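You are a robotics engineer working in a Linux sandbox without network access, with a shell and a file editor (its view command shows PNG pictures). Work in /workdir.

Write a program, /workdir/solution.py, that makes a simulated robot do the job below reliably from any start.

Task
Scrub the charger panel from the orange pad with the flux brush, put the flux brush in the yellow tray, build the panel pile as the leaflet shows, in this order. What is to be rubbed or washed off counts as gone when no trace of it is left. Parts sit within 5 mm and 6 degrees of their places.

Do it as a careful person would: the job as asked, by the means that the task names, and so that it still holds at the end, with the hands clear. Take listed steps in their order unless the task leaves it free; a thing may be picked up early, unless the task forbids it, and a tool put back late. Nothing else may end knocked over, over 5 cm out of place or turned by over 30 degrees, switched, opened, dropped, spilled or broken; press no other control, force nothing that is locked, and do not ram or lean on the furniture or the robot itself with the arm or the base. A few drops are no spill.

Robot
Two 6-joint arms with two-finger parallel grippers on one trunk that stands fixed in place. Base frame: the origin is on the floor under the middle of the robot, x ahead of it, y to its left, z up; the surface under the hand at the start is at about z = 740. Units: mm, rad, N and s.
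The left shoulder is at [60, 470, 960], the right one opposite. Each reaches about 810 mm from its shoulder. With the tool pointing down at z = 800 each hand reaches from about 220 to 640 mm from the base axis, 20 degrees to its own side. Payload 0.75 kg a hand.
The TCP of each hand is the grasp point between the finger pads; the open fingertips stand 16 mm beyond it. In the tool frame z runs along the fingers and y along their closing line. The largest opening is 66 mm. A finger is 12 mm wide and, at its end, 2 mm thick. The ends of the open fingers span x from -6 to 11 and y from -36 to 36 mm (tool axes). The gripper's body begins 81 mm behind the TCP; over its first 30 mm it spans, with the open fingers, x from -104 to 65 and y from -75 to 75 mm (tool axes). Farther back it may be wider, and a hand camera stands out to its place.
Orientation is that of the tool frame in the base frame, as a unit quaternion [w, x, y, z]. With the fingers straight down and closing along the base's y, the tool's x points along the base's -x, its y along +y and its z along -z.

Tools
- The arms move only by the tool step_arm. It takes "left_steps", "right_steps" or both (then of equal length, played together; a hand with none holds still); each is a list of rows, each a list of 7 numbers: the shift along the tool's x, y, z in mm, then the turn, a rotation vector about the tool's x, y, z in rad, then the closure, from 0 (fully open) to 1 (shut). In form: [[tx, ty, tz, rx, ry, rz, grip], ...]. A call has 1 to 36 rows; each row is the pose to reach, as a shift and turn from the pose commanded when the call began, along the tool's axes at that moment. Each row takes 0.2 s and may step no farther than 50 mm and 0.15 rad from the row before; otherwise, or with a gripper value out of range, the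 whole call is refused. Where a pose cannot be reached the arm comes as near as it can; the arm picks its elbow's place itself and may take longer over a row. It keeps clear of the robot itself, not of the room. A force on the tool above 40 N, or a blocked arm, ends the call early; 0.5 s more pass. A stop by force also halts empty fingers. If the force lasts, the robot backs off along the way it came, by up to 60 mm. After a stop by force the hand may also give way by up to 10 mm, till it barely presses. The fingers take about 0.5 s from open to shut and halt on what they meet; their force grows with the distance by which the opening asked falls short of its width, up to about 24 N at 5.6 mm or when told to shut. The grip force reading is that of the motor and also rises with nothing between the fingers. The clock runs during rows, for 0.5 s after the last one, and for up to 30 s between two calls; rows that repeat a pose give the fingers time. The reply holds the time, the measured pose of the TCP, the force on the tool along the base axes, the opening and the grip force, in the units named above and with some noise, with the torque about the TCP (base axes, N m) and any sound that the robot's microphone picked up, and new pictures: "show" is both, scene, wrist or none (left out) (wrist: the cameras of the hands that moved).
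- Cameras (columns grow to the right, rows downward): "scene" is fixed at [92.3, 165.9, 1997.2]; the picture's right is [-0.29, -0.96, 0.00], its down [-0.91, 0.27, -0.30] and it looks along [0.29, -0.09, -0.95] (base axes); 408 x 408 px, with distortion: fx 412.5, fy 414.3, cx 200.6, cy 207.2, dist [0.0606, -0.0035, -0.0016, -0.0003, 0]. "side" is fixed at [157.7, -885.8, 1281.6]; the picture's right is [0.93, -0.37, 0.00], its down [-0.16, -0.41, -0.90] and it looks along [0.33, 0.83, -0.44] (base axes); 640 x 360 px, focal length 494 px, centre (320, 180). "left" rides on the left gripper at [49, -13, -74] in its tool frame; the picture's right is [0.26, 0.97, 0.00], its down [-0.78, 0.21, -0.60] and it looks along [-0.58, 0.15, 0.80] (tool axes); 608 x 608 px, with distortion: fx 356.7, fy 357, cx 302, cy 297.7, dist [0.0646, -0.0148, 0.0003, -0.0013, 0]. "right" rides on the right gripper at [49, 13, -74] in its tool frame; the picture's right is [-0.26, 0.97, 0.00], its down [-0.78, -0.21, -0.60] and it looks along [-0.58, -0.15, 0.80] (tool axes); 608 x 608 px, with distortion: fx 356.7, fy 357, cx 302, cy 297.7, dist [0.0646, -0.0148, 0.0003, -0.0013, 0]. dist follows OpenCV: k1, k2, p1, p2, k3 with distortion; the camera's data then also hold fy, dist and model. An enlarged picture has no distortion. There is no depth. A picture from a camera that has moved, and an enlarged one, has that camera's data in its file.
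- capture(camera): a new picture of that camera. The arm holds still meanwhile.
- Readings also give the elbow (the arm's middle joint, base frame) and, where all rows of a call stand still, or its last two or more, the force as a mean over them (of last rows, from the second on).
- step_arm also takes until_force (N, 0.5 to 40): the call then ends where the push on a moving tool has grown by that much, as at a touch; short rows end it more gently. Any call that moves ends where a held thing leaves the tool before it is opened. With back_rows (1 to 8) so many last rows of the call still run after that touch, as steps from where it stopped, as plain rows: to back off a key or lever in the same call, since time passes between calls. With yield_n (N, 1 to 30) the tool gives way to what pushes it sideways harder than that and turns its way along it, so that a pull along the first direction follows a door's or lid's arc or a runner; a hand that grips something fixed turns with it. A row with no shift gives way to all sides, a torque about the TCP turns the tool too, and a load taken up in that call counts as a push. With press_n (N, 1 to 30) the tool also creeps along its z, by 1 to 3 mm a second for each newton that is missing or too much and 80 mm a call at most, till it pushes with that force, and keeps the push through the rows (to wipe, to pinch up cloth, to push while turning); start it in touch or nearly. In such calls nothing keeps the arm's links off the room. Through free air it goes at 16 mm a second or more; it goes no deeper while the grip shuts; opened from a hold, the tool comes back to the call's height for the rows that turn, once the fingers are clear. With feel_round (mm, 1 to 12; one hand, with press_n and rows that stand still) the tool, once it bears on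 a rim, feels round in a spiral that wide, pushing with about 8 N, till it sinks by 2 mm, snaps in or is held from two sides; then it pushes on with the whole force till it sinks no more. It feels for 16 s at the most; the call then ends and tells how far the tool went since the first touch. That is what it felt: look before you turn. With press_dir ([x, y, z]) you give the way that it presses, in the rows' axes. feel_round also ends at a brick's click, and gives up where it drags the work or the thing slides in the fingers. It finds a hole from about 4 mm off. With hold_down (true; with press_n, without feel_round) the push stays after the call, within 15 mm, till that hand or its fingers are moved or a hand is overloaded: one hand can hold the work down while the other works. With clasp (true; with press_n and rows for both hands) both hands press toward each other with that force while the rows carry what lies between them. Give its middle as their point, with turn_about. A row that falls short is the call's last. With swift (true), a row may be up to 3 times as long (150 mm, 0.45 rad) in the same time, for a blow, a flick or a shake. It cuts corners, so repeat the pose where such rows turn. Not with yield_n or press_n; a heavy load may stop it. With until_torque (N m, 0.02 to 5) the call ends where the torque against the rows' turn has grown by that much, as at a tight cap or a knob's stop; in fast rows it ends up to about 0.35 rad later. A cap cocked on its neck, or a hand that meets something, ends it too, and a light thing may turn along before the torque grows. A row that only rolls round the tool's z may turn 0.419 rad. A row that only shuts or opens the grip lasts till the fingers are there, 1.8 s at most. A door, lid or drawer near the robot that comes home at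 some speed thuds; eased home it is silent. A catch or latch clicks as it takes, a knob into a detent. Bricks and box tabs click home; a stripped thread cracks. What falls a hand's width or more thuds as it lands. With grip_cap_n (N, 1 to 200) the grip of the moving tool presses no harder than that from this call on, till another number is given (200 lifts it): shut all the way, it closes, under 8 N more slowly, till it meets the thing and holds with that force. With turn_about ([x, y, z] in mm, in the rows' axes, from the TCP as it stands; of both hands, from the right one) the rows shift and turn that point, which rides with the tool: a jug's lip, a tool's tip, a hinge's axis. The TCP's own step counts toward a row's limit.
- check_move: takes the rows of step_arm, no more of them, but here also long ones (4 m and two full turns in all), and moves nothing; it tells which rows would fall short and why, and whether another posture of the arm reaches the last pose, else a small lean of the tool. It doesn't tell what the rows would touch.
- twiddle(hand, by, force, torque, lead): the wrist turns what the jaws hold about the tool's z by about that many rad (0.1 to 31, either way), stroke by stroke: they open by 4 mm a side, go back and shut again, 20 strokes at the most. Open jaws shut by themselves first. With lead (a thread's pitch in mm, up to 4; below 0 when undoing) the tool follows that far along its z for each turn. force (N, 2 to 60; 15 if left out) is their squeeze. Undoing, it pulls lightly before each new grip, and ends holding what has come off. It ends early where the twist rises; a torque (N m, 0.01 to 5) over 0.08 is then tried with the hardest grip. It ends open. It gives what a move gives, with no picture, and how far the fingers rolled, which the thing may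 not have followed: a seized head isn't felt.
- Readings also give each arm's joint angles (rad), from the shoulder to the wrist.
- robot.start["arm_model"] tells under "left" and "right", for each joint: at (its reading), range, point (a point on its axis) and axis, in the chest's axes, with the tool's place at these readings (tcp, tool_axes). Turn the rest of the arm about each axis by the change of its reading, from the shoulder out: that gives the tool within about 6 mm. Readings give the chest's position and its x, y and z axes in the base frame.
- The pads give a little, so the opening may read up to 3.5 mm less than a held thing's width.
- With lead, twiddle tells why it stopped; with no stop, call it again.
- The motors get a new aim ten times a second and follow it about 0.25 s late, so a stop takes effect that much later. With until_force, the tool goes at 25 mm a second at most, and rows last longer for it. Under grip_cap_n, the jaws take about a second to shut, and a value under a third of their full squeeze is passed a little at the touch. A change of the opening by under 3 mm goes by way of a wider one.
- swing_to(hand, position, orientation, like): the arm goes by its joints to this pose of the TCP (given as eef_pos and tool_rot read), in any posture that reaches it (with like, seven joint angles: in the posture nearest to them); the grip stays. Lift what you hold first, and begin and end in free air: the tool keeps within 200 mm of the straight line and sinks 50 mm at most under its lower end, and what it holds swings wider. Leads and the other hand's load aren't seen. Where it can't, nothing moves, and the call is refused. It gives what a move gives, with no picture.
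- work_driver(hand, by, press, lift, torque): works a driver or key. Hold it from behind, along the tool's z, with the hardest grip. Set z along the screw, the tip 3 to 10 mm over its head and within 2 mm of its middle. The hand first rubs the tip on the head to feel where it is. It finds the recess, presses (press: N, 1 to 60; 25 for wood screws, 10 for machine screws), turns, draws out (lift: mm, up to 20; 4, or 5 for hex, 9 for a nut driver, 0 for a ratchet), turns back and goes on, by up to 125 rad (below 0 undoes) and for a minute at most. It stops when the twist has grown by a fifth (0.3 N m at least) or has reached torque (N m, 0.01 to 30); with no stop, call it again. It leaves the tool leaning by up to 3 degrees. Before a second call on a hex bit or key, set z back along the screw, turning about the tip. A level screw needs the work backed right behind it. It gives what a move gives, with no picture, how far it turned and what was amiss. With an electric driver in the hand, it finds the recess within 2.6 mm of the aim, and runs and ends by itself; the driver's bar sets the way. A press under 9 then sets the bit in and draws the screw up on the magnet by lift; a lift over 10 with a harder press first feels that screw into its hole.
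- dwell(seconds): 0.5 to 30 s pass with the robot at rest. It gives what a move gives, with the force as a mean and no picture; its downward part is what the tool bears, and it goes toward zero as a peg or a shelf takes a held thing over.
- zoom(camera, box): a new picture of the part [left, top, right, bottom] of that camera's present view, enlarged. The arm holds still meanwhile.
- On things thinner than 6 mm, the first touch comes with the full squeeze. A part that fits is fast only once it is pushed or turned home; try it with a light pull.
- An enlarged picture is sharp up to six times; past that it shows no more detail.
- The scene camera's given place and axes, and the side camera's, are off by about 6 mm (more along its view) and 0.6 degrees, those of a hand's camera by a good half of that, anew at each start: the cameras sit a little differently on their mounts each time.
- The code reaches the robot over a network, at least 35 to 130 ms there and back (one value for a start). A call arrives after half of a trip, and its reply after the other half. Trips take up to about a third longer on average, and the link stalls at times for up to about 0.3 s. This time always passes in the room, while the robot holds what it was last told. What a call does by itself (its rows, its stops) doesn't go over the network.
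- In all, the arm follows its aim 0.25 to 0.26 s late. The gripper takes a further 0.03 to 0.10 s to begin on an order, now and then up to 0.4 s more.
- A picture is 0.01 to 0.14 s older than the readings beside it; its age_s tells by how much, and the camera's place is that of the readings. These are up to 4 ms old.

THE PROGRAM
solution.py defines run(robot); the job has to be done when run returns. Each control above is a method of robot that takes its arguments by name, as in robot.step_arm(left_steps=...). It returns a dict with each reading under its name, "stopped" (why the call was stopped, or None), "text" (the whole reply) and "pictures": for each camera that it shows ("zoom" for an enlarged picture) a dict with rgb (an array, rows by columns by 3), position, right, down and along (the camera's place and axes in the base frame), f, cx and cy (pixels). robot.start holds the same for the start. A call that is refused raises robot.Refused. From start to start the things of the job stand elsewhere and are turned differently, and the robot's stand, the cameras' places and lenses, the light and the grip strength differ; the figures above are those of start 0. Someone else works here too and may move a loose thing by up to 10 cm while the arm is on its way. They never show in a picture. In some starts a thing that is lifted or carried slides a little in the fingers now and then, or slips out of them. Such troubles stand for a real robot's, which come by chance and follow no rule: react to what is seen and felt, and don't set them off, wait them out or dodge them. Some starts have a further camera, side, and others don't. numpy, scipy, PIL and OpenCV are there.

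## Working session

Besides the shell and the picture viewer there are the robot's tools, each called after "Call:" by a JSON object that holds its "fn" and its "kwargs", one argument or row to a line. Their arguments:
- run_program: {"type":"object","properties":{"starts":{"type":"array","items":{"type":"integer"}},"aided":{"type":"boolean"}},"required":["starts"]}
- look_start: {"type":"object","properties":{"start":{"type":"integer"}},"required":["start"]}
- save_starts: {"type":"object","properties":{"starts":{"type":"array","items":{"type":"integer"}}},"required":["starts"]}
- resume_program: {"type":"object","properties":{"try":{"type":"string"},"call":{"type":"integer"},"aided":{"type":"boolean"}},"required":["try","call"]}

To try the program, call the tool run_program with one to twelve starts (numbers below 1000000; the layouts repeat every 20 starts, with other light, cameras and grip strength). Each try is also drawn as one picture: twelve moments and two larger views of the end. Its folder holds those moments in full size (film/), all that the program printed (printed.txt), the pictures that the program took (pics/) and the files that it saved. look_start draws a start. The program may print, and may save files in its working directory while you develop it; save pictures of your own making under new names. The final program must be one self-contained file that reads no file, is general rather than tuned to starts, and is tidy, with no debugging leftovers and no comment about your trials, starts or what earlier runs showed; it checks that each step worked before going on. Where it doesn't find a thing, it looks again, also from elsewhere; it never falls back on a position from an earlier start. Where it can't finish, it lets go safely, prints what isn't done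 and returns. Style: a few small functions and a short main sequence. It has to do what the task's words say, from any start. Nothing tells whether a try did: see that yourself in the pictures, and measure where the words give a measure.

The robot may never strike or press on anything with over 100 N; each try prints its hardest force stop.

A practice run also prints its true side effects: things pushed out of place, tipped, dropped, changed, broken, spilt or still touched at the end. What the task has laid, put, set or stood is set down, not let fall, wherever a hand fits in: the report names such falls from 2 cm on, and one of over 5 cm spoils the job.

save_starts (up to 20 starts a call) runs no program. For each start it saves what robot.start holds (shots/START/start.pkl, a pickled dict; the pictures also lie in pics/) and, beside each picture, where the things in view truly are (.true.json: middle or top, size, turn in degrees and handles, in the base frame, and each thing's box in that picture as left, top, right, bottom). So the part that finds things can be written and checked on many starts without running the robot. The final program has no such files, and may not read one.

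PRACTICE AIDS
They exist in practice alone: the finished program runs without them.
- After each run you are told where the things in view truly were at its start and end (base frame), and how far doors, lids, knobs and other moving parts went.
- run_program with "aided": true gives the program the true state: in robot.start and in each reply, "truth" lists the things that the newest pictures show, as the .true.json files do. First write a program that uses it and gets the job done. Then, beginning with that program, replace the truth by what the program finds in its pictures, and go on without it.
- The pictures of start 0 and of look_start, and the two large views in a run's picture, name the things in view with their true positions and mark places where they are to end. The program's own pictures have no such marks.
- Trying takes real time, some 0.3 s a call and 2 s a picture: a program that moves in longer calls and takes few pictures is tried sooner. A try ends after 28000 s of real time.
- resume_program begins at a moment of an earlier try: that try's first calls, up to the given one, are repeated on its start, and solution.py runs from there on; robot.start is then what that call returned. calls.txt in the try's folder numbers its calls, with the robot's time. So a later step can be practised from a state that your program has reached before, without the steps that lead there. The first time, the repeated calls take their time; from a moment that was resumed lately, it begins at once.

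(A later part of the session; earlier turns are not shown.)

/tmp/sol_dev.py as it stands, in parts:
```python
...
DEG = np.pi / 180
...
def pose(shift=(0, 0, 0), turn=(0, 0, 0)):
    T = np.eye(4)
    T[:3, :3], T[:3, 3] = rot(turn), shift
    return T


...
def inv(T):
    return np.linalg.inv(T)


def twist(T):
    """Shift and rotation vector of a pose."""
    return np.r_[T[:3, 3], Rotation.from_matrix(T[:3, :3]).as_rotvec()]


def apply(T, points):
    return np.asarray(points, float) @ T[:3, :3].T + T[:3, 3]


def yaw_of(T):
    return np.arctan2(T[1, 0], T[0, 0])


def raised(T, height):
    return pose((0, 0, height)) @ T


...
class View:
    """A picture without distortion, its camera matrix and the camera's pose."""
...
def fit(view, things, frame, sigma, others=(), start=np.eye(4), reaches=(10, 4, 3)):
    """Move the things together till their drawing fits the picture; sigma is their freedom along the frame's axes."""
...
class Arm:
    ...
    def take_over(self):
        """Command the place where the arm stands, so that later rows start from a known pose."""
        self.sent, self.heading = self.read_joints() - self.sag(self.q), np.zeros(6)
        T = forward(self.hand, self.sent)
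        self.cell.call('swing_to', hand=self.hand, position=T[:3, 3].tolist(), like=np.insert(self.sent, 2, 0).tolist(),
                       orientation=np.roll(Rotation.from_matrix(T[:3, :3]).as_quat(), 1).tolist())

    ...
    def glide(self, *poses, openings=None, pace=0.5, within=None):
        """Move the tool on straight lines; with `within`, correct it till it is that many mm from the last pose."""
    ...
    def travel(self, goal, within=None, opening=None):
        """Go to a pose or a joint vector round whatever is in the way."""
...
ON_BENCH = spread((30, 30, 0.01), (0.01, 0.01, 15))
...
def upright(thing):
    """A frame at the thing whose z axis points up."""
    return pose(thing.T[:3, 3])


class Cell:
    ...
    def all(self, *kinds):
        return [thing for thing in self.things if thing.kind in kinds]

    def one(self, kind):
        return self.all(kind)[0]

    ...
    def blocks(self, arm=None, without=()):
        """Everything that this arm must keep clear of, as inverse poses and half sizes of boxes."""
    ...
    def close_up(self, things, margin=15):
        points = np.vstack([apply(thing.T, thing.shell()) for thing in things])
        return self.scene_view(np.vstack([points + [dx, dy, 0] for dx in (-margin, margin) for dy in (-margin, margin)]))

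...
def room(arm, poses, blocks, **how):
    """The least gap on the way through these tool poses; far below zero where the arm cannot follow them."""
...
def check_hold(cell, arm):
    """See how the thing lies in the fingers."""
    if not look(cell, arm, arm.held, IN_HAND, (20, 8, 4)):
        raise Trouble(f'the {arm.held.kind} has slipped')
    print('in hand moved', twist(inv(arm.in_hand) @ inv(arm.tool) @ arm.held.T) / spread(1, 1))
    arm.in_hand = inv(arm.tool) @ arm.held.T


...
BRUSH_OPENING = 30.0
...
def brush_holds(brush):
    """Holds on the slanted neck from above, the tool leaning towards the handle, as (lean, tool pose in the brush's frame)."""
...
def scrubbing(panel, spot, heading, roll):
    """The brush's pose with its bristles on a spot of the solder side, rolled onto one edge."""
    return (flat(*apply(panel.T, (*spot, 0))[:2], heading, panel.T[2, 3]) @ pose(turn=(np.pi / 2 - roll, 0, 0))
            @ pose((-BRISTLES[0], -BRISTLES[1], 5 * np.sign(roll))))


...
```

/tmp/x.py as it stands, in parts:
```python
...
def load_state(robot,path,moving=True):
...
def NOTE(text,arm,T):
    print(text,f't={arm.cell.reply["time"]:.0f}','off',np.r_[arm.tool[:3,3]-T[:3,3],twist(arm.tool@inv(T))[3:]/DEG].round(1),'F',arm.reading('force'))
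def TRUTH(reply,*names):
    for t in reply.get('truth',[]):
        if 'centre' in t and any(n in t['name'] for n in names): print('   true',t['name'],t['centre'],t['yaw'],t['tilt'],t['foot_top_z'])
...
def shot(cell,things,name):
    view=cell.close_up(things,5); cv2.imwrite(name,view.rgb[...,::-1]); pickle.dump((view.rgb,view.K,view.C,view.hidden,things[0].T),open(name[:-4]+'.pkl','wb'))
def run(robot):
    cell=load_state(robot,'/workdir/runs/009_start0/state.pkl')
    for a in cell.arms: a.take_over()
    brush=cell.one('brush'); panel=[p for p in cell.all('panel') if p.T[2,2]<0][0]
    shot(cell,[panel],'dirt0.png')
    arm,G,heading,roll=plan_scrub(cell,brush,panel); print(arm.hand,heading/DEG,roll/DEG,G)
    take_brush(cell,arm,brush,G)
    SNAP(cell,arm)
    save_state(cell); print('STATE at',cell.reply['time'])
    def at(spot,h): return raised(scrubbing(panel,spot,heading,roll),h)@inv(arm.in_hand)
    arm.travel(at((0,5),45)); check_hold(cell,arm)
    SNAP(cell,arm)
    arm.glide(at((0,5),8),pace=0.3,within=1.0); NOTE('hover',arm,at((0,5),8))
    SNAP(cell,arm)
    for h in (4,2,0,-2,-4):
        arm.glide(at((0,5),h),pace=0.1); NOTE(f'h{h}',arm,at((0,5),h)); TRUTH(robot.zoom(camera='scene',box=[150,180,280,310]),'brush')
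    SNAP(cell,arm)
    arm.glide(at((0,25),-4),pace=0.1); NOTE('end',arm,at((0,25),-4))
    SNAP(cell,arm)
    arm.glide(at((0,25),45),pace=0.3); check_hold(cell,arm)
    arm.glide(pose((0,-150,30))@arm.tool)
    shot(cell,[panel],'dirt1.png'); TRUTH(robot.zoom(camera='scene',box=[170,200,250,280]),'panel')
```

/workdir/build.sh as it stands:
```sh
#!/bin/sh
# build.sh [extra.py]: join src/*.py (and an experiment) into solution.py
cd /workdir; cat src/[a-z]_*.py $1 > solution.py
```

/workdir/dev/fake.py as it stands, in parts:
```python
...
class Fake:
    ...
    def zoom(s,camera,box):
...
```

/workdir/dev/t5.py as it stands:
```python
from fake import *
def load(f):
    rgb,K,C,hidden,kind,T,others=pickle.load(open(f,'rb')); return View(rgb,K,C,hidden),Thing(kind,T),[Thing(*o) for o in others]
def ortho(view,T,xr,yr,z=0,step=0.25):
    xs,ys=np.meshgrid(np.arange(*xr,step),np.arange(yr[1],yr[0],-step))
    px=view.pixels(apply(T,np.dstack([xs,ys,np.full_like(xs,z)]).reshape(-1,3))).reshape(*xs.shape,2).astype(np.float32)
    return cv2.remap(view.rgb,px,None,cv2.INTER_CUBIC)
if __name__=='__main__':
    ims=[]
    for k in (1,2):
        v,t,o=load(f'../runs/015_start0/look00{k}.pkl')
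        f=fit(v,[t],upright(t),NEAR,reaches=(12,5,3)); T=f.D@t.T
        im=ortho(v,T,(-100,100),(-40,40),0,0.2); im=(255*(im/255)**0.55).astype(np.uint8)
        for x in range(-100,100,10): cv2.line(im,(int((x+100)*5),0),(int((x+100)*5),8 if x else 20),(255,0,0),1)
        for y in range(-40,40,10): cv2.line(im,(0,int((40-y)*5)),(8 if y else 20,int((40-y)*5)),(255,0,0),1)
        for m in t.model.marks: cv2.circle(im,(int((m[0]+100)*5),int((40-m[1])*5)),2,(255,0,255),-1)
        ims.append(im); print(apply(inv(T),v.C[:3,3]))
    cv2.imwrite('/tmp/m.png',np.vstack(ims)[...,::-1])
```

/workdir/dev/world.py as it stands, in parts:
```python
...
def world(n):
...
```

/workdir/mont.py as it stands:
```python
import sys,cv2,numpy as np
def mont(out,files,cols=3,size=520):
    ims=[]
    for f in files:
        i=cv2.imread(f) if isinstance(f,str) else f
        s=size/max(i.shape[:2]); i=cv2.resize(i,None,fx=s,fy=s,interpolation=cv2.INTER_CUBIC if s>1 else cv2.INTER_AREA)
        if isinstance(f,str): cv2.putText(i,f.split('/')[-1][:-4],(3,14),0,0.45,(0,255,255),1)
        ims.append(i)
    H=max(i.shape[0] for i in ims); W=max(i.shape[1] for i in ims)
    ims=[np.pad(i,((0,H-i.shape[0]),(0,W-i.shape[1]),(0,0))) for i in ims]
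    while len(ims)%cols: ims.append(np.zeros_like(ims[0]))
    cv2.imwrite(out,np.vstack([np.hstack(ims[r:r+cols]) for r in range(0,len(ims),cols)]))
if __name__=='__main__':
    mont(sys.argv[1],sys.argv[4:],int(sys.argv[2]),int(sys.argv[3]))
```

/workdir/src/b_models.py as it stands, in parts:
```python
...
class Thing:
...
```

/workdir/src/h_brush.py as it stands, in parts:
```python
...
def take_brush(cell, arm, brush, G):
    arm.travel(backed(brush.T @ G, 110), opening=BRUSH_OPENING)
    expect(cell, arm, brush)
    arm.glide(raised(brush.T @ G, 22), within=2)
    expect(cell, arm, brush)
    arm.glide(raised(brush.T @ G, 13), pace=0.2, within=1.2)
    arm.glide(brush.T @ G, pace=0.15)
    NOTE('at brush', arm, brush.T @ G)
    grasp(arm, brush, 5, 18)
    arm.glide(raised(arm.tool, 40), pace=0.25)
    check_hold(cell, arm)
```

Call:
{"fn": "resume_program", "kwargs": {
  "try": "009_start0",
  "call": 43,
  "aided": true
}}

```text
start 0: the program crashed; ended at 131 s after 13 calls; force stops 0; side effects: pile brush is still touched; picture: runs/016_start0/film.png
truly, at the start (base frame, mm): flux brush middle [371.0, -242.0, 747.0], turned 96.0 degrees; charger panel middle [389.0, 37.0, 754.0], turned 95.0 degrees; yellow tray top [585.0, -382.0, 744.0], turned -83.0 degrees; panel carrier middle [575.0, 34.0, 778.0], turned -89.0 degrees; charger panel middle [477.0, -185.0, 749.0], turned 85.0 degrees; charger panel middle [608.0, -192.0, 749.0], turned -86.0 degrees; separator sheet middle [588.0, 379.0, 838.0], turned -2.0 degrees; charger panel middle [375.0, 246.0, 749.0], turned 67.0 degrees; charger panel middle [509.0, 246.0, 749.0], turned -88.0 degrees; separator sheet middle [589.0, 419.0, 838.0], turned -2.0 degrees; charger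 panel middle [647.0, 261.0, 749.0], turned -106.0 degrees; cardboard cover middle [591.0, 462.0, 838.0], turned -2.0 degrees; orange pad middle [389.0, 37.0, 742.0], turned -87.0 degrees; yellow tray middle [585.0, -382.0, 750.0], turned -83.0 degrees
truly, at the end (base frame, mm): flux brush middle [370.0, -242.0, 788.0], turned 95.0 degrees; charger panel middle [389.0, 37.0, 754.0], turned 95.0 degrees; yellow tray top [585.0, -382.0, 744.0], turned -83.0 degrees; panel carrier middle [575.0, 34.0, 778.0], turned -89.0 degrees; charger panel middle [477.0, -185.0, 749.0], turned 85.0 degrees; charger panel middle [608.0, -192.0, 749.0], turned -86.0 degrees; separator sheet middle [588.0, 379.0, 838.0], turned -2.0 degrees; charger panel middle [375.0, 246.0, 749.0], turned 67.0 degrees; charger panel middle [509.0, 246.0, 749.0], turned -88.0 degrees; separator sheet middle [589.0, 419.0, 838.0], turned -2.0 degrees; charger panel middle [647.0, 261.0, 749.0], turned -106.0 degrees; cardboard cover middle [591.0, 462.0, 838.0], turned -2.0 degrees; yellow tray middle [585.0, -382.0, 750.0], turned -83.0 degrees; orange pad middle [389.0, 37.0, 742.0], turned -87.0 degrees; white tray middle [498.0, -595.0, 752.0], turned -90.0 degrees
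right 364.9445178285005 16.0 [[ 0.8  -0.56  0.21  2.39]
 [-0.54 -0.83 -0.14  1.11]
 [ 0.26  0.   -0.97 11.06]
 [ 0.    0.    0.    1.  ]]
look 1 brush 23/23 [-0.7 -0.9  1.3  0.1  0.   0.4]
look 2 brush 22/25 [ 0.5  0.1  2.   0.2 -0.1 -0.4]
at brush t=128 off [ 0.3 -0.2  0.   0.1  0.  -0.3] F [0.9, -0.6, 4.6]
width 10.8
look 3 brush 9/12 [  0.6   0.9  -8.    7.  -16.4  -3.4]
Traceback (most recent call last):
  File "solution.py", line 1283, in run
    take_brush(cell,arm,brush,G)
    ~~~~~~~~~~^^^^^^^^^^^^^^^^^^
  File "solution.py", line 1222, in take_brush
    check_hold(cell, arm)
    ~~~~~~~~~~^^^^^^^^^^^
  File "solution.py", line 959, in check_hold
    raise Trouble(f'the {arm.held.kind} has slipped')
<run_path>.Trouble: the brush has slipped
```

```bash
cd /workdir; ls runs/016_start0/pics; cat runs/016_start0/calls.txt | tail -15 | cut -c1-200; python mont.py /tmp/m.png 2 608 runs/016_start0/look003.jpg $(ls runs/016_start0/pics/*right.png | tail -1)
```

```text
064_zoom.json
064_zoom.png
068_right.json
068_right.png
070_right.json
070_right.png
076_right.json
076_right.png
42 107.7 s capture
43 113.1 s step_arm
44 113.9 s swing_to
45 114.8 s swing_to
46 114.9 s zoom
47 120.0 s step_arm
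48 122.7 s step_arm
49 122.8 s capture
50 125.0 s step_arm
51 125.1 s capture
52 126.6 s step_arm
53 127.9 s step_arm
54 129.1 s step_arm
55 131.2 s step_arm
56 131.3 s capture
```

View /tmp/m.png

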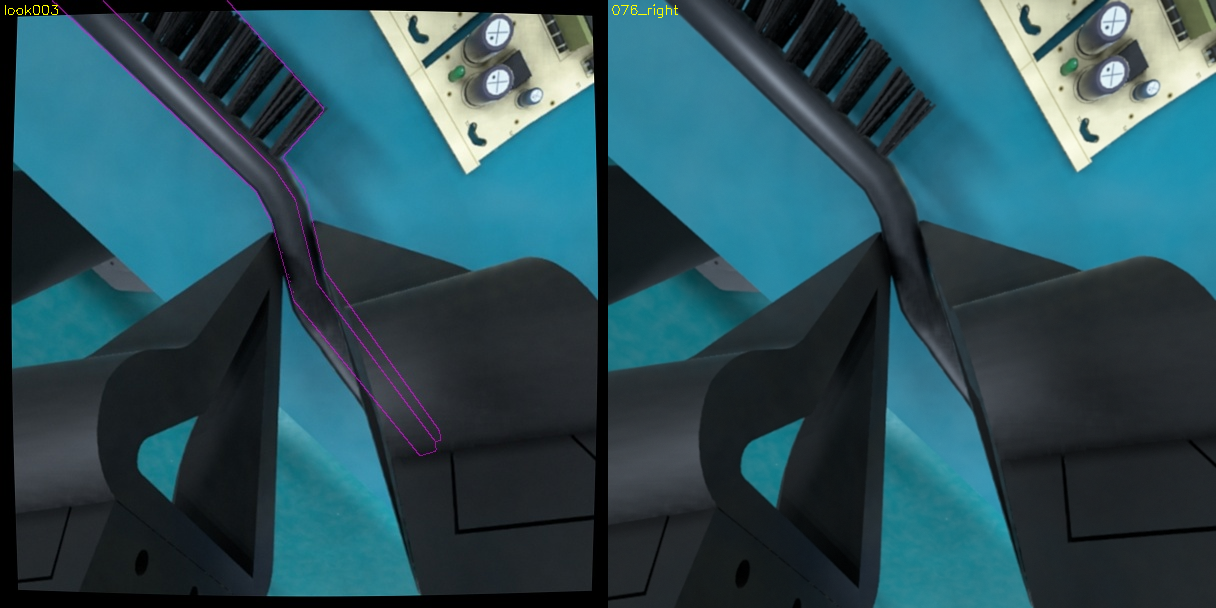

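```bash
cd /workdir; python - <<'E'
s=open('src/h_brush.py').read()
s=s.replace("""pace=0.25)
    check_hold(cell, arm)
""","""pace=0.25)
""")
open('src/h_brush.py','w').write(s)
s=open('dev/x6.py').read()
s=s.replace("; check_hold(cell,arm)","; shot(cell,[brush,panel],f'b{cell.reply[\"time\"]:.0f}.png'); print(twist(brush.T))")
open('dev/x6.py','w').write(s)
E
cat dev/debug.py dev/x6.py > /tmp/x.py; ./build.sh /tmp/x.py
```

```text
(no output)
```

Call:
{"fn": "resume_program", "kwargs": {
  "try": "009_start0",
  "call": 43,
  "aided": true
}}

```text
start 0: the program ran to its end; ended at 158 s after 41 calls; force stops 0; side effects: pile brush is still touched; picture: runs/017_start0/film.png
truly, at the start (base frame, mm): flux brush middle [371.0, -242.0, 747.0], turned 96.0 degrees; charger panel middle [389.0, 37.0, 754.0], turned 95.0 degrees; yellow tray top [585.0, -382.0, 744.0], turned -83.0 degrees; panel carrier middle [575.0, 34.0, 778.0], turned -89.0 degrees; charger panel middle [477.0, -185.0, 749.0], turned 85.0 degrees; charger panel middle [608.0, -192.0, 749.0], turned -86.0 degrees; separator sheet middle [588.0, 379.0, 838.0], turned -2.0 degrees; charger panel middle [375.0, 246.0, 749.0], turned 67.0 degrees; charger panel middle [509.0, 246.0, 749.0], turned -88.0 degrees; separator sheet middle [589.0, 419.0, 838.0], turned -2.0 degrees; charger panel middle [647.0, 261.0, 749.0], turned -106.0 degrees; cardboard cover middle [591.0, 462.0, 838.0], turned -2.0 degrees; orange pad middle [389.0, 37.0, 742.0], turned -87.0 degrees; yellow tray middle [585.0, -382.0, 750.0], turned -83.0 degrees
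truly, at the end (base frame, mm): flux brush middle [356.0, -106.0, 866.0], turned 5.0 degrees; charger panel middle [390.0, 38.0, 754.0], turned 95.0 degrees; yellow tray top [585.0, -382.0, 744.0], turned -83.0 degrees; panel carrier middle [575.0, 34.0, 778.0], turned -89.0 degrees; charger panel middle [477.0, -185.0, 749.0], turned 85.0 degrees; charger panel middle [608.0, -192.0, 749.0], turned -86.0 degrees; separator sheet middle [588.0, 379.0, 838.0], turned -2.0 degrees; charger panel middle [375.0, 246.0, 749.0], turned 67.0 degrees; charger panel middle [509.0, 246.0, 749.0], turned -88.0 degrees; separator sheet middle [589.0, 419.0, 838.0], turned -2.0 degrees; charger panel middle [647.0, 261.0, 749.0], turned -106.0 degrees; cardboard cover middle [591.0, 462.0, 838.0], turned -2.0 degrees; orange pad middle [390.0, 38.0, 742.0], turned -87.0 degrees; yellow tray middle [585.0, -382.0, 750.0], turned -83.0 degrees
right 364.9445178285005 16.0 [[ 0.8  -0.56  0.21  2.39]
 [-0.54 -0.83 -0.14  1.11]
 [ 0.26  0.   -0.97 11.06]
 [ 0.    0.    0.    1.  ]]
look 1 brush 23/23 [ 0.2 -1.   1.5  0.1  0.   0.5]
look 2 brush 22/26 [ 0.4  0.4  2.5  0.2 -0.2 -0.5]
at brush t=132 off [-0.4 -0.2 -0.5 -0.1  0.  -0.1] F [2.0, -0.2, 5.6]
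width 10.5
snap 3
STATE at 135.6
[339.    38.84 837.37   1.28   0.06   0.07]
snap 4
hover t=143 off [ 0.3  0.6  0.2  0.1  0.2 -0.1] F [-1.6, -1.0, -5.7]
snap 5
h4 t=145 off [ 0.   0.5 -0.   0.2 -0.1  0. ] F [-5.6, -6.8, 6.0]
   true flux brush [337.0, 42.0, 798.0] 5.0 15 [764.0, 831.0]
h2 t=146 off [-0.1  0.9  0.1  0.1 -0.3  0.3] F [-5.5, -6.9, 5.6]
   true flux brush [337.0, 43.0, 796.0] 5.0 16 [763.0, 829.0]
h0 t=148 off [ 0.4  0.8  1.7  0.1 -0.9  0.4] F [-2.7, -3.1, 6.4]
   true flux brush [337.0, 42.0, 795.0] 5.0 16 [762.0, 828.0]
h-2 t=149 off [ 0.5  1.   2.9  0.3 -0.7  0.2] F [1.0, 0.1, 7.2]
   true flux brush [338.0, 43.0, 795.0] 5.0 15 [763.0, 828.0]
h-4 t=150 off [ 0.9  2.6  5.5  0.5 -0.7  0.4] F [-3.4, -4.9, 6.1]
   true flux brush [338.0, 44.0, 795.0] 5.0 15 [763.0, 828.0]
snap 6
end t=153 off [-4.2  5.   5.4  0.6 -1.1  1.1] F [-7.7, -7.3, 8.3]
snap 7
[359.31  40.99 836.64   1.29   0.05   0.08]
   true charger panel [390.0, 38.0, 754.0] 95.0 180 [745.0, 763.0]
   true panel carrier [575.0, 34.0, 778.0] -89.0 0 [740.0, 816.0]
   true charger panel [477.0, -185.0, 749.0] 85.0 0 [740.0, 758.0]
   true charger panel [608.0, -192.0, 749.0] -86.0 0 [740.0, 758.0]
   true charger panel [375.0, 246.0, 749.0] 67.0 0 [740.0, 758.0]
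   true charger panel [509.0, 246.0, 749.0] -88.0 0 [740.0, 758.0]
   true charger panel [647.0, 261.0, 749.0] -106.0 0 [740.0, 758.0]
```

```bash
cd /workdir; ls runs/017_start0; grep -n "135.6" runs/017_start0/calls.txt; python mont.py /tmp/m.png 3 500 runs/017_start0/dirt0.png runs/017_start0/dirt1.png runs/017_start0/b14*.png runs/017_start0/look005.jpg runs/017_start0/look006.jpg runs/017_start0/look007.jpg
```

```text
b140.pkl
b140.png
b155.pkl
b155.png
calls.txt
dirt0.pkl
dirt0.png
dirt1.pkl
dirt1.png
film
film.png
look001.jpg
look001.pkl
look002.jpg
look002.pkl
look003.jpg
look004.jpg
look005.jpg
look006.jpg
look007.jpg
pics
printed.txt
solution.py
state.pkl
59:59 135.6 s step_arm
```

View /tmp/m.png

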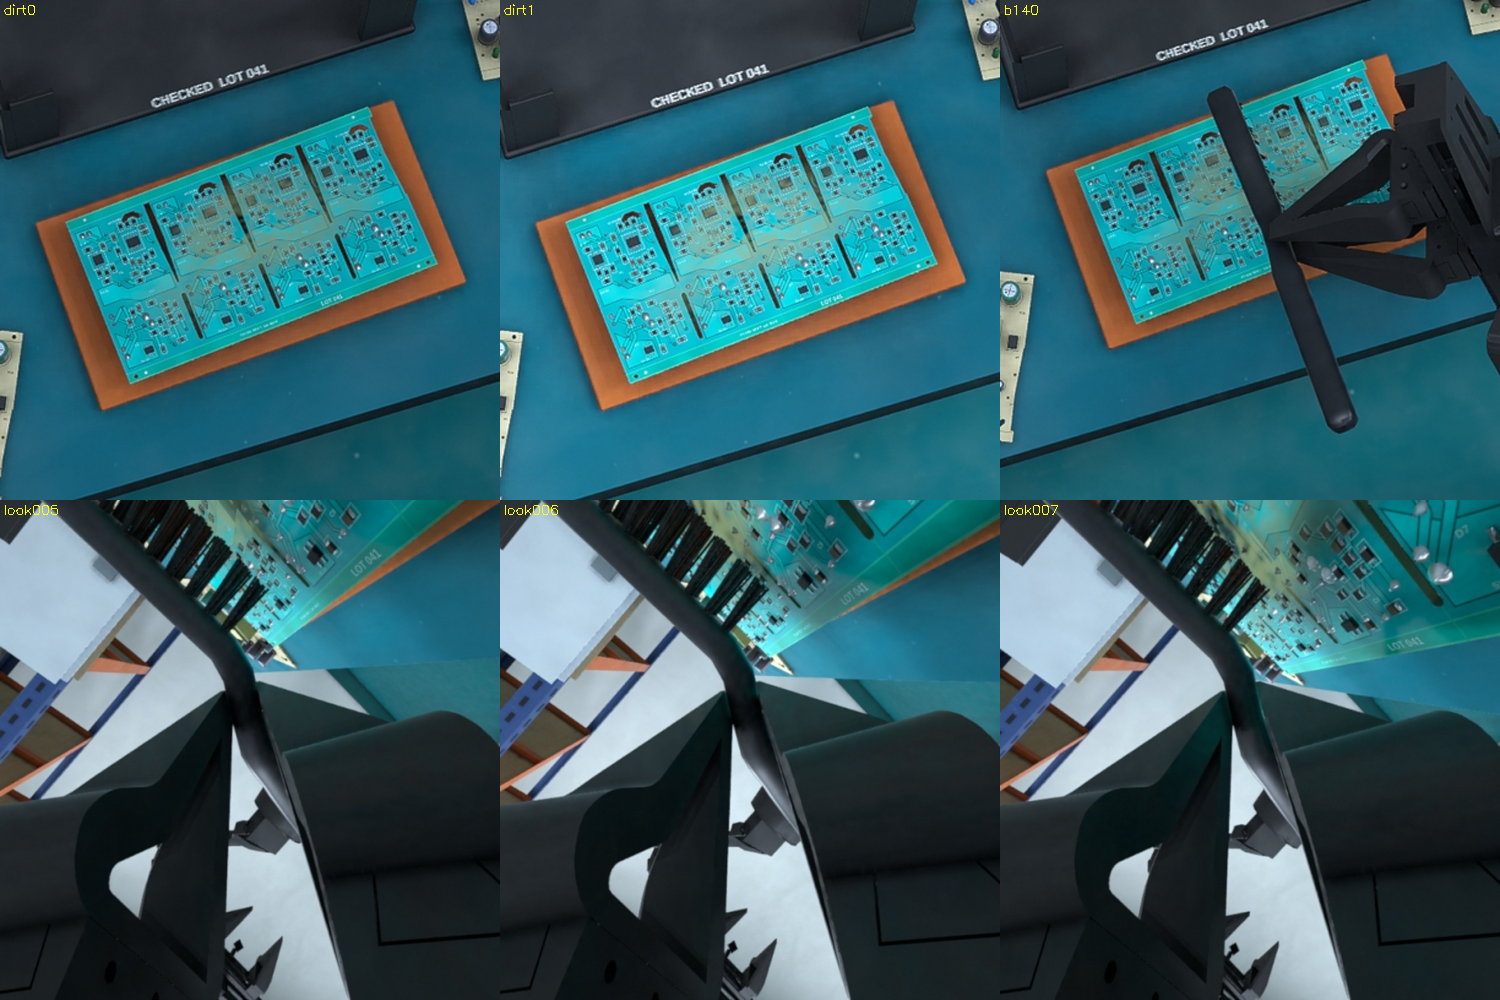

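```bash
cd /workdir; cat > dev/dirt.py <<'E'
from t5 import *
def panel_ortho(f,step=0.4):
    rgb,K,C,hidden,T=pickle.load(open(f,'rb')); v=View(rgb,K,C,hidden); t=Thing('panel',T)
    r=fit(v,[t],upright(t),ON_BENCH,reaches=(16,6,3)); T=r.D@T
    return ortho(v,T,(-82,82),(-45,45),0,step)
def hue(im):
    b=cv2.GaussianBlur(np.float32(im),(0,0),3); return np.log((b[...,0]+20)/(b[...,2]+20))
if __name__=='__main__':
    ims=[panel_ortho(f) for f in sys.argv[1:]]; h0=hue(ims[0]); rows=[]
    for im in ims:
        h=hue(im); d=h-h0; d-=np.median(d[:,20:80])
        rows.append(np.hstack([im,np.dstack([np.clip((h+1.0)*220,0,255).astype(np.uint8)]*3),np.dstack([np.clip(128+d*400,0,255).astype(np.uint8)]*3)]))
    cv2.imwrite('/tmp/m.png',np.vstack(rows)[...,::-1])
E
cat > dev/x7.py <<'E'
def shot(cell,things,name):
    view=cell.close_up(things,5); cv2.imwrite(name,view.rgb[...,::-1]); pickle.dump((view.rgb,view.K,view.C,view.hidden,things[0].T),open(name[:-4]+'.pkl','wb'))
def run(robot):
    cell=load_state(robot,'/workdir/runs/017_start0/state.pkl'); arm=cell.arms[1]
    for a in cell.arms: a.take_over()
    brush=cell.one('brush'); panel=[p for p in cell.all('panel') if p.T[2,2]<0][0]
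    heading,roll=365*DEG,16*DEG
    def at(spot,h): return raised(scrubbing(panel,spot,heading,roll),h)@inv(arm.in_hand)
    arm.travel(at((0,5),45))
    for k,(h,n) in enumerate([(-1,1),(-1,1),(-1,2),(-3,2)]):
        arm.glide(at((-55,8),20),at((-55,8),8),pace=0.3,within=1.0)
        arm.glide(at((-55,8),h),pace=0.1); NOTE('down',arm,at((-55,8),h))
        for _ in range(n):
            for x in (55,-55):
                arm.glide(at((x,8),h),pace=0.3); NOTE('stroke',arm,at((x,8),h))
        TRUTH(robot.zoom(camera='scene',box=[190,215,240,265]),'brush','pad')
        arm.glide(raised(arm.tool,40),pose((0,-170,50))@arm.tool)
        shot(cell,[panel],f'dirt{k+1}.png')
E
cat dev/debug.py dev/x7.py > /tmp/x.py; ./build.sh /tmp/x.py
```

```text
(no output)
```

Call:
{"fn": "resume_program", "kwargs": {
  "try": "017_start0",
  "call": 60,
  "aided": true
}}

```text
start 0: the program ran to its end; ended at 212 s after 38 calls; force stops 0; side effects: pile brush is still touched; picture: runs/018_start0/film.png
truly, at the start (base frame, mm): flux brush middle [371.0, -242.0, 747.0], turned 96.0 degrees; charger panel middle [389.0, 37.0, 754.0], turned 95.0 degrees; yellow tray top [585.0, -382.0, 744.0], turned -83.0 degrees; panel carrier middle [575.0, 34.0, 778.0], turned -89.0 degrees; charger panel middle [477.0, -185.0, 749.0], turned 85.0 degrees; charger panel middle [608.0, -192.0, 749.0], turned -86.0 degrees; separator sheet middle [588.0, 379.0, 838.0], turned -2.0 degrees; charger panel middle [375.0, 246.0, 749.0], turned 67.0 degrees; charger panel middle [509.0, 246.0, 749.0], turned -88.0 degrees; separator sheet middle [589.0, 419.0, 838.0], turned -2.0 degrees; charger panel middle [647.0, 261.0, 749.0], turned -106.0 degrees; cardboard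 cover middle [591.0, 462.0, 838.0], turned -2.0 degrees; orange pad middle [389.0, 37.0, 742.0], turned -87.0 degrees; yellow tray middle [585.0, -382.0, 750.0], turned -83.0 degrees
truly, at the end (base frame, mm): flux brush middle [345.0, -181.0, 847.0], turned 5.0 degrees; charger panel middle [390.0, 38.0, 754.0], turned 95.0 degrees; yellow tray top [585.0, -382.0, 744.0], turned -83.0 degrees; panel carrier middle [575.0, 34.0, 778.0], turned -89.0 degrees; charger panel middle [477.0, -185.0, 749.0], turned 85.0 degrees; charger panel middle [608.0, -192.0, 749.0], turned -86.0 degrees; separator sheet middle [588.0, 379.0, 838.0], turned -2.0 degrees; charger panel middle [375.0, 246.0, 749.0], turned 67.0 degrees; charger panel middle [509.0, 246.0, 749.0], turned -88.0 degrees; separator sheet middle [589.0, 419.0, 838.0], turned -2.0 degrees; charger panel middle [647.0, 261.0, 749.0], turned -106.0 degrees; cardboard cover middle [591.0, 462.0, 838.0], turned -2.0 degrees; orange pad middle [390.0, 38.0, 742.0], turned -87.0 degrees; yellow tray middle [585.0, -382.0, 750.0], turned -83.0 degrees; white tray middle [498.0, -595.0, 752.0], turned -90.0 degrees
down t=149 off [ 1.5  1.4  3.   0.4 -0.8  0.2] F [-6.1, -5.6, 7.1]
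stroke t=152 off [ 0.2 -0.3  2.  -0.1 -0.8  0.3] F [-5.8, -8.4, 6.2]
stroke t=155 off [ 0.   1.1  1.7 -0.  -0.9  0.4] F [5.4, 6.7, -8.6]
   true flux brush [344.0, -11.0, 795.0] 5.0 16 [763.0, 828.0]
   true orange pad [389.0, 37.0, 742.0] -87.0 0 [740.0, 745.0]
down t=163 off [ 1.2  1.3  2.9  0.3 -0.8  0.3] F [-5.5, -5.0, 7.5]
stroke t=166 off [ 1.7  0.5  2.5  0.4 -0.9  0.4] F [-5.4, -10.2, 7.0]
stroke t=169 off [ 0.3  1.6  2.4  0.5 -0.7  0.5] F [5.4, 8.0, -7.6]
   true flux brush [345.0, -11.0, 796.0] 5.0 15 [763.0, 829.0]
   true orange pad [390.0, 38.0, 742.0] -87.0 0 [740.0, 745.0]
down t=178 off [ 1.2  1.6  3.   0.4 -1.   0.4] F [-5.2, -6.8, 8.8]
stroke t=180 off [ 1.5  0.2  3.1  0.2 -0.7  0.2] F [-5.3, -10.3, 7.3]
stroke t=183 off [-0.   3.4  3.6  0.6 -0.8  0.2] F [6.4, 7.6, -7.5]
stroke t=186 off [ 1.8  0.5  3.4  0.1 -1.1  0.3] F [-6.1, -10.5, 7.3]
stroke t=188 off [ 0.5  2.1  3.2  0.4 -0.7  0.3] F [5.8, 7.9, -8.5]
   true flux brush [344.0, -11.0, 796.0] 5.0 15 [763.0, 829.0]
   true orange pad [390.0, 38.0, 742.0] -87.0 0 [740.0, 745.0]
down t=197 off [ 0.9  2.9  4.4  0.6 -1.   0.8] F [-5.1, -5.9, 10.0]
stroke t=200 off [ 2.7  0.3  4.6  0.6 -1.1  0.4] F [-4.7, -10.6, 7.7]
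stroke t=203 off [ 1.5  2.4  5.   0.4 -1.   0.5] F [5.9, 7.5, -6.9]
stroke t=205 off [ 3.1  0.5  4.5  0.5 -1.2  0.4] F [-6.0, -9.9, 7.8]
stroke t=208 off [ 0.   2.6  4.5  0.4 -1.1  0.5] F [6.2, 7.2, -7.6]
   true flux brush [345.0, -11.0, 795.0] 5.0 16 [763.0, 828.0]
   true orange pad [390.0, 38.0, 742.0] -87.0 0 [740.0, 745.0]
```

```bash
cd /workdir/dev; python dirt.py ../runs/017_start0/dirt0.pkl ../runs/017_start0/dirt1.pkl ../runs/018_start0/dirt?.pkl
```

```text
(no output)
```

View /tmp/m.png

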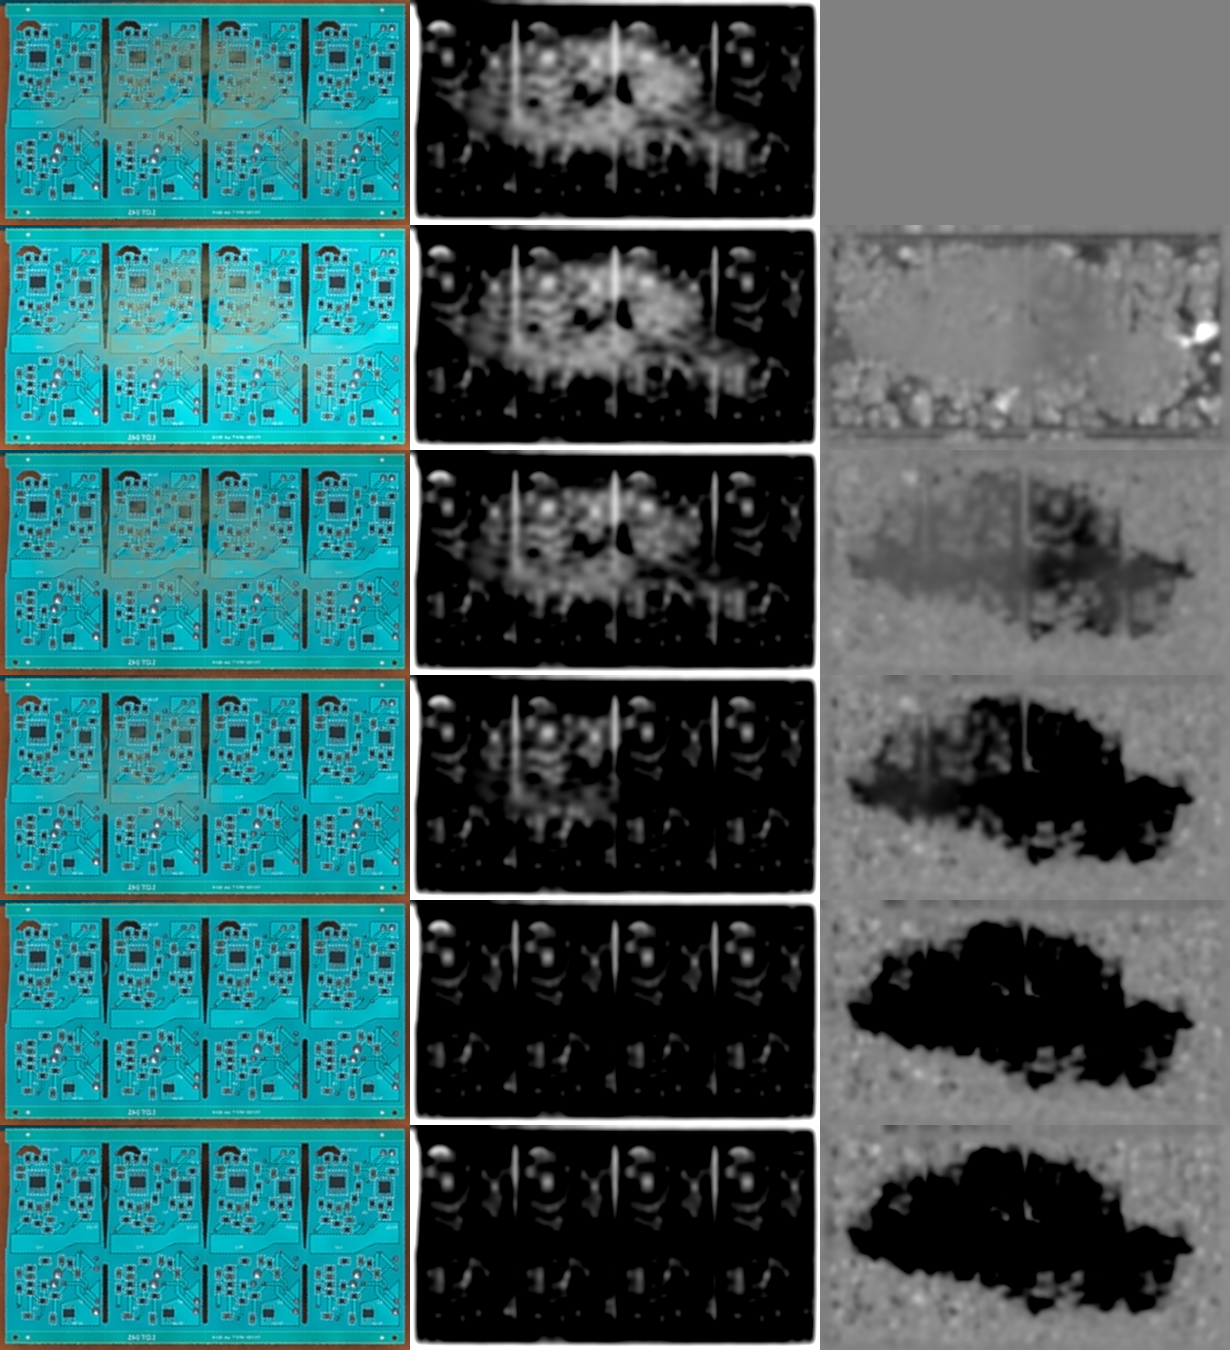

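```bash
cd /workdir/dev; cat > t6.py <<'E'
from world import *
for n in (2,4,5,9,12,15,17,19,0,13):
    c=world(n); brush=c.one('brush'); panel=[p for p in c.all('panel') if p.T[2,2]<0][0]
    arm=c.arms[1]; blocks=c.blocks(arm,[brush]); print('layout',n)
    for lean,G in brush_holds(brush):
        if room(arm,[brush.T@G,raised(brush.T@G,40)],blocks,opening=BRUSH_OPENING,skip=3)<0: continue
        handle = apply(inv(G), [(-91, 18, 0), (-91, 30, 0), (-50, 10, 0)])
        for roll in (16,22,30,40,50):
            out=[]
            for hd in range(-180,180,15):
                poses=[scrubbing(panel,s,yaw_of(panel.T)+hd*DEG,roll*DEG)@G for s in ((-55,5),(0,5),(55,5))]
                g=room(arm,poses+[raised(poses[-1],40)],blocks,opening=12,load=handle,skip=3)
                if g>-1000: out.append(f'{hd}:{g:.0f}')
            print('  lean',round(lean/DEG),'side',int(np.sign(G[0,0])),'roll',roll,' '.join(out))
E
python t6.py
```

```text
layout 2
  lean 0 side -1 roll 16 -150:-42 -135:-33 -90:-24 -75:-24 -60:-23
  lean 0 side -1 roll 22 -150:-35 -135:-35 -105:-25 -90:-25 -75:-25 -60:-25 -45:-15
  lean 0 side -1 roll 30 -150:-38 -135:-38 -105:-25 -90:-28 -75:-28 -60:-18 -45:-15
  lean 0 side -1 roll 40 -150:-26 -135:-25 -90:-32 -75:-32 -60:-23 -45:-8
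  lean 0 side -1 roll 50 -90:-34 -75:-35 -60:-30 -45:-14 -30:12
layout 4
  lean 0 side -1 roll 16 -165:-55 -150:-55 -135:-47 -120:-45 -90:-32 -75:-32 -60:-29 -45:-24 -30:-24
  lean 0 side -1 roll 22 -165:-55 -150:-55 -135:-44 -120:-43 -90:-35 -75:-33 -60:-32 -45:-25 -30:-17 -15:-11
  lean 0 side -1 roll 30 -180:-51 -165:-51 -150:-51 -135:-44 -120:-44 -90:-37 -75:-35 -60:-34 -45:-28 -30:-23 -15:-10
  lean 0 side -1 roll 40 -180:-42 -165:-42 -150:-42 -135:-42 -120:-42 -90:-38 -75:-38 -60:-38 -45:-32 -30:-29 -15:-8 0:-5
  lean 0 side -1 roll 50 -180:-25 -165:-25 -150:-25 -135:-25 -90:-38 -75:-38 -60:-38 -45:-38 -30:-35 -15:-11 0:3
layout 5
  lean 0 side -1 roll 16 -120:-35 -105:-33 -90:-24 -75:-24 -60:-24 -45:-26
  lean 0 side -1 roll 22 -120:-35 -105:-33 -90:-25 -75:-25 -60:-25 -45:-25
  lean 0 side -1 roll 30 -120:-40 -75:-28 -60:-28 -45:-28
  lean 0 side -1 roll 40 -75:-32 -60:-32 -45:-25
  lean 0 side -1 roll 50 -75:-37 -60:-38 -45:-30
  lean 15 side -1 roll 16 -120:-41 -105:-40 -75:-24 -60:-24 -45:-25 -30:-28
  lean 15 side -1 roll 22 -120:-43 -105:-43 -90:-33 -75:-25 -60:-25 -45:-20 -30:-23
  lean 15 side -1 roll 30 -120:-38 -105:-37 -60:-28 -45:-21 -30:-4
  lean 15 side -1 roll 40 -60:-32 -45:-25 -30:-11 -15:16
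  lean 15 side -1 roll 50 -90:-25 -75:-37 -60:-38 -45:-30 -30:-17 -15:9
layout 9
  lean 0 side -1 roll 16 -150:-42 -135:-37 -120:-33 -90:-20 -75:-24 -60:-21 -45:-13 -30:-15
  lean 0 side -1 roll 22 -150:-31 -135:-35 -120:-35 -90:-19 -75:-25 -60:-23 -45:-12 -30:-13
  lean 0 side -1 roll 30 -165:-32 -150:-23 -135:-32 -120:-32 -90:-18 -75:-26 -60:-25 -45:-16 -30:-10 -15:-10
  lean 0 side -1 roll 40 -165:-22 -150:-15 -135:-21 -120:-21 -75:-27 -60:-27 -45:-21 -30:-3 -15:3
  lean 0 side -1 roll 50 -165:-2 -150:-6 -135:-12 -75:-28 -60:-30 -45:-26 -30:-9 -15:16 0:15
layout 12
  lean 0 side -1 roll 16 -120:-14 -90:-12 -75:-12
  lean 0 side -1 roll 22 -120:2 -90:2 -75:-3
  lean 0 side -1 roll 30 -120:6 -90:16 -75:12
  lean 0 side -1 roll 40 -90:22 -75:22
  lean 0 side -1 roll 50 
  lean 15 side -1 roll 16 -105:10 -75:11 -60:2 -45:-9
  lean 15 side -1 roll 22 -105:9 -75:16 -60:12 -45:-7
  lean 15 side -1 roll 30 -75:21 -60:23 -45:5
  lean 15 side -1 roll 40 -60:23 -45:27
  lean 15 side -1 roll 50 -75:21 -60:20
layout 15
  lean 0 side -1 roll 16 -135:-33 -120:-22 -90:-12 -75:-12 -60:-22
  lean 0 side -1 roll 22 -135:-19 -120:-11 -90:-9 -75:-10 -60:-23
  lean 0 side -1 roll 30 -135:-16 -120:-9 -90:-9 -75:-13 -60:-15
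  lean 0 side -1 roll 40 -90:-9 -75:-13 -60:-9
  lean 0 side -1 roll 50 -90:-9 -75:-15 -60:-11
  lean 15 side -1 roll 16 -120:-28 -105:-14 -75:-7 -60:-16 -45:-19
  lean 15 side -1 roll 22 -120:-26 -105:-13 -75:-9 -60:-12 -45:-20
  lean 15 side -1 roll 30 -75:-11 -60:-2 -45:-0 -30:5
  lean 15 side -1 roll 40 -75:-13 -60:-7 -45:9 -30:21
  lean 15 side -1 roll 50 -105:-1 -90:-9 -75:-15 -60:-11 -45:3 -30:27
layout 17
  lean 0 side -1 roll 16 -150:-33 -135:-33 -105:-24 -90:-24 -75:-17 -60:-21
  lean 0 side -1 roll 22 -150:-35 -135:-33 -105:-25 -90:-25 -75:-19 -60:-24
  lean 0 side -1 roll 30 -150:-36 -135:-31 -105:-27 -90:-28 -75:-22 -60:-15
  lean 0 side -1 roll 40 -150:-22 -105:-27 -90:-31 -75:-25 -60:-15
  lean 0 side -1 roll 50 -105:-27 -90:-33 -75:-30 -60:-20
  lean 15 side -1 roll 16 -150:-40 -135:-39 -120:-37 -90:-24 -75:-16 -60:-21 -45:-10
  lean 15 side -1 roll 22 -150:-43 -135:-43 -120:-36 -90:-25 -75:-19 -60:-16 -45:-6
  lean 15 side -1 roll 30 -135:-35 -120:-29 -90:-28 -75:-22 -60:-8 -45:5
  lean 15 side -1 roll 40 -75:-25 -60:-15 -45:9 -30:14
  lean 15 side -1 roll 50 -120:-11 -105:-27 -90:-33 -75:-30 -60:-20 -45:2 -30:28
layout 19
  lean 0 side -1 roll 16 -180:-46 -165:-44 -150:-40 -135:-33 -105:-22 -90:-24 -75:-24 -60:-22 -45:-14 -30:-24
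  lean 0 side -1 roll 22 -180:-42 -165:-33 -150:-35 -135:-35 -105:-21 -90:-25 -75:-25 -60:-23 -45:-14 -30:-12 -15:-11 165:-45
  lean 0 side -1 roll 30 -180:-35 -165:-26 -150:-34 -135:-35 -105:-20 -90:-28 -75:-27 -60:-17 -45:-13 -30:-9 -15:-9 165:-40
  lean 0 side -1 roll 40 -180:-25 -165:-17 -150:-22 -135:-22 -105:-18 -90:-29 -75:-30 -60:-23 -45:-10 -30:5 -15:-9 0:-5 165:-29
  lean 0 side -1 roll 50 -180:-4 -165:-7 -150:-14 -135:-15 -90:-29 -75:-32 -60:-29 -45:-13 -30:12 -15:-1 0:3 15:-1 150:-6 165:-7
  lean 0 side 1 roll 16 -180:-31 -165:-31 -150:-32 -135:-32 -105:-22 -90:-24 -75:-24 -60:-12 -45:-11
  lean 0 side 1 roll 22 -180:-18 -165:-27 -150:-37 -135:-37 -105:-21 -90:-25 -75:-25 -60:-14 165:-14
  lean 0 side 1 roll 30 -180:-8 -165:-23 -150:-35 -135:-37 -105:-20 -90:-28 -75:-27 165:2
  lean 0 side 1 roll 40 -180:-1 -165:-16 -150:-23 -135:-23 -105:-18 165:-1
  lean 0 side 1 roll 50 -180:9 -165:-7 -150:-13 -135:-13 15:-4 150:4 165:-2
layout 0
  lean 0 side -1 roll 16 -150:-4 -135:5 -105:-10 -90:-12 -75:-17 -60:-27
  lean 0 side -1 roll 22 -165:7 -150:15 -135:6 -105:3 -90:2 -75:-17 -60:-25
  lean 0 side -1 roll 30 -165:14 -150:17 -135:7 -105:18 -90:16 -75:-20 -60:-15
  lean 0 side -1 roll 40 -165:8 -150:7 -105:22 -90:16 -75:-8 -60:-7
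  lean 0 side -1 roll 50 -105:24 -90:24 -75:12 -60:12
  lean 0 side 1 roll 16 -150:-4 -135:6 -105:5 -90:5
  lean 0 side 1 roll 22 -165:9 -150:15 -135:6 -105:9
  lean 0 side 1 roll 30 -165:21 -150:21 -135:8
  lean 0 side 1 roll 40 -150:23
  lean 0 side 1 roll 50 -150:24 -105:13 -90:9 -75:7
  lean 15 side -1 roll 16 -150:8 -135:15 -120:5 -90:16 -75:5 -60:-12 -45:-23
  lean 15 side -1 roll 22 -150:13 -135:17 -120:7 -90:18 -75:7 -60:-16 -45:-12
  lean 15 side -1 roll 30 -150:7 -135:8 -120:8 -90:21 -75:17 -60:-2 -45:3
  lean 15 side -1 roll 40 -90:27 -75:27 -60:21 -45:22 -30:22
  lean 15 side -1 roll 50 -120:10 -105:21 -90:28 -75:28 -60:28 -45:28 -30:28
  lean 15 side 1 roll 16 -150:10 -135:16 -120:5 -90:10
  lean 15 side 1 roll 22 -150:23 -135:20 -120:7 -90:6
  lean 15 side 1 roll 30 -150:25 -135:25 -120:12
  lean 15 side 1 roll 40 -135:27
  lean 15 side 1 roll 50 -135:28 -120:28 -105:29 -90:20 -75:10
  lean 30 side -1 roll 16 -135:12 -120:16 -105:6 -75:19 -60:-0 -45:-6 -30:1
  lean 30 side -1 roll 22 -135:8 -120:9 -105:9 -75:20 -60:14 -45:6 -30:9
  lean 30 side -1 roll 30 -60:29 -45:24 -30:27 -15:1
  lean 30 side -1 roll 40 -60:30 -45:30 -30:30 -15:18
  lean 30 side -1 roll 50 -105:11 -90:19 -60:31 -45:31 -30:30 -15:30 0:11
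  lean 30 side 1 roll 16 -135:26 -120:19 -105:6 -75:8
  lean 30 side 1 roll 22 -135:27 -120:24 -105:10
  lean 30 side 1 roll 30 -135:29 -120:30 -105:20
  lean 30 side 1 roll 40 -120:31 -105:32
  lean 30 side 1 roll 50 -105:33 -90:33 -60:8
layout 13
  lean 0 side -1 roll 16 -180:-55 -165:-48 -150:-44 -135:-39 -90:-24 -75:-24 -60:-23 -45:-22 -30:-19
  lean 0 side -1 roll 22 -180:-53 -165:-45 -150:-37 -135:-38 -90:-25 -75:-25 -60:-25 -45:-21 -30:-13 -15:-13
  lean 0 side -1 roll 30 -180:-46 -165:-34 -150:-40 -135:-40 -90:-28 -75:-28 -60:-28 -45:-17 -30:-16 -15:-14
  lean 0 side -1 roll 40 -180:-29 -165:-25 -150:-32 -135:-30 -120:-28 -90:-32 -75:-32 -60:-32 -45:-20 -30:-10 -15:2 0:-11
  lean 0 side -1 roll 50 -180:-9 -165:-15 -150:-16 -135:-16 -90:-38 -75:-38 -60:-36 -45:-26 -30:-2 -15:12 0:-4 165:-9
  lean 0 side 1 roll 16 -180:-31 -165:-35 -150:-41 -135:-39 -90:-24 -75:-24 -60:-23 -45:-11
  lean 0 side 1 roll 22 -180:-18 -165:-35 -150:-38 -135:-40 -90:-25 -75:-25 -60:-25
  lean 0 side 1 roll 30 -180:-15 -165:-31 -150:-39 -135:-39 -90:-28 -75:-28
  lean 0 side 1 roll 40 -180:-8 -165:-25 -150:-31 -135:-31 -120:-28
  lean 0 side 1 roll 50 -180:2 -165:-13 -150:-16 -135:-18 15:-1 165:16
  lean 30 side 1 roll 16 -150:-42 -135:-42 -120:-42 -105:-42 -60:-23 -45:-3 -30:7 -15:0 0:-11
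  lean 30 side 1 roll 22 -150:-40 -135:-43 -120:-43 -105:-41 -90:-39 -60:-25 -45:-8 -30:7 -15:6 0:-11 15:-7
  lean 30 side 1 roll 30 -150:-33 -135:-36 -120:-36 -105:-36 -90:-31 -60:-28 -45:-13 -30:5 -15:6 0:-5 15:-10 30:-3
  lean 30 side 1 roll 40 -150:-21 -135:-21 -120:-21 -105:-26 -90:-32 0:7 15:0 30:3
  lean 30 side 1 roll 50 -135:-11 -120:-11 -105:-24 -90:-38 0:7 15:10 30:11 45:13
```

```bash
cd /workdir; cat > dev/x8.py <<'E'
def shot(cell,things,name):
    view=cell.close_up(things,5); cv2.imwrite(name,view.rgb[...,::-1]); pickle.dump((view.rgb,view.K,view.C,view.hidden,things[0].T),open(name[:-4]+'.pkl','wb'))
def run(robot):
    cell=load_state(robot,'/workdir/runs/017_start0/state.pkl'); arm=cell.arms[1]
    for a in cell.arms: a.take_over()
    brush=cell.one('brush'); panel=[p for p in cell.all('panel') if p.T[2,2]<0][0]
    def at(spot,h): return raised(scrubbing(panel,spot,heading,roll),h)@inv(arm.in_hand)
    for k,(r,hd) in enumerate([(65,-45),(55,-45),(45,-45),(35,-75)]):
        heading,roll,h=(95+hd)*DEG,r*DEG,-2
        arm.travel(at((-55,5),45))
        arm.glide(at((-55,5),20),at((-55,5),8),pace=0.3,within=1.0)
        arm.glide(at((-55,5),h),pace=0.1); NOTE('down',arm,at((-55,5),h))
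        for _ in range(2):
            for x in (55,-55):
                arm.glide(at((x,5),h),pace=0.3); NOTE('stroke',arm,at((x,5),h))
        TRUTH(robot.zoom(camera='scene',box=[190,215,240,265]),'brush','pad')
        arm.glide(raised(arm.tool,40),pose((0,-170,70))@arm.tool)
        shot(cell,[panel],f'dirt{k+1}.png')
E
cat dev/debug.py dev/x8.py > /tmp/x.py; ./build.sh /tmp/x.py
```

```text
(no output)
```

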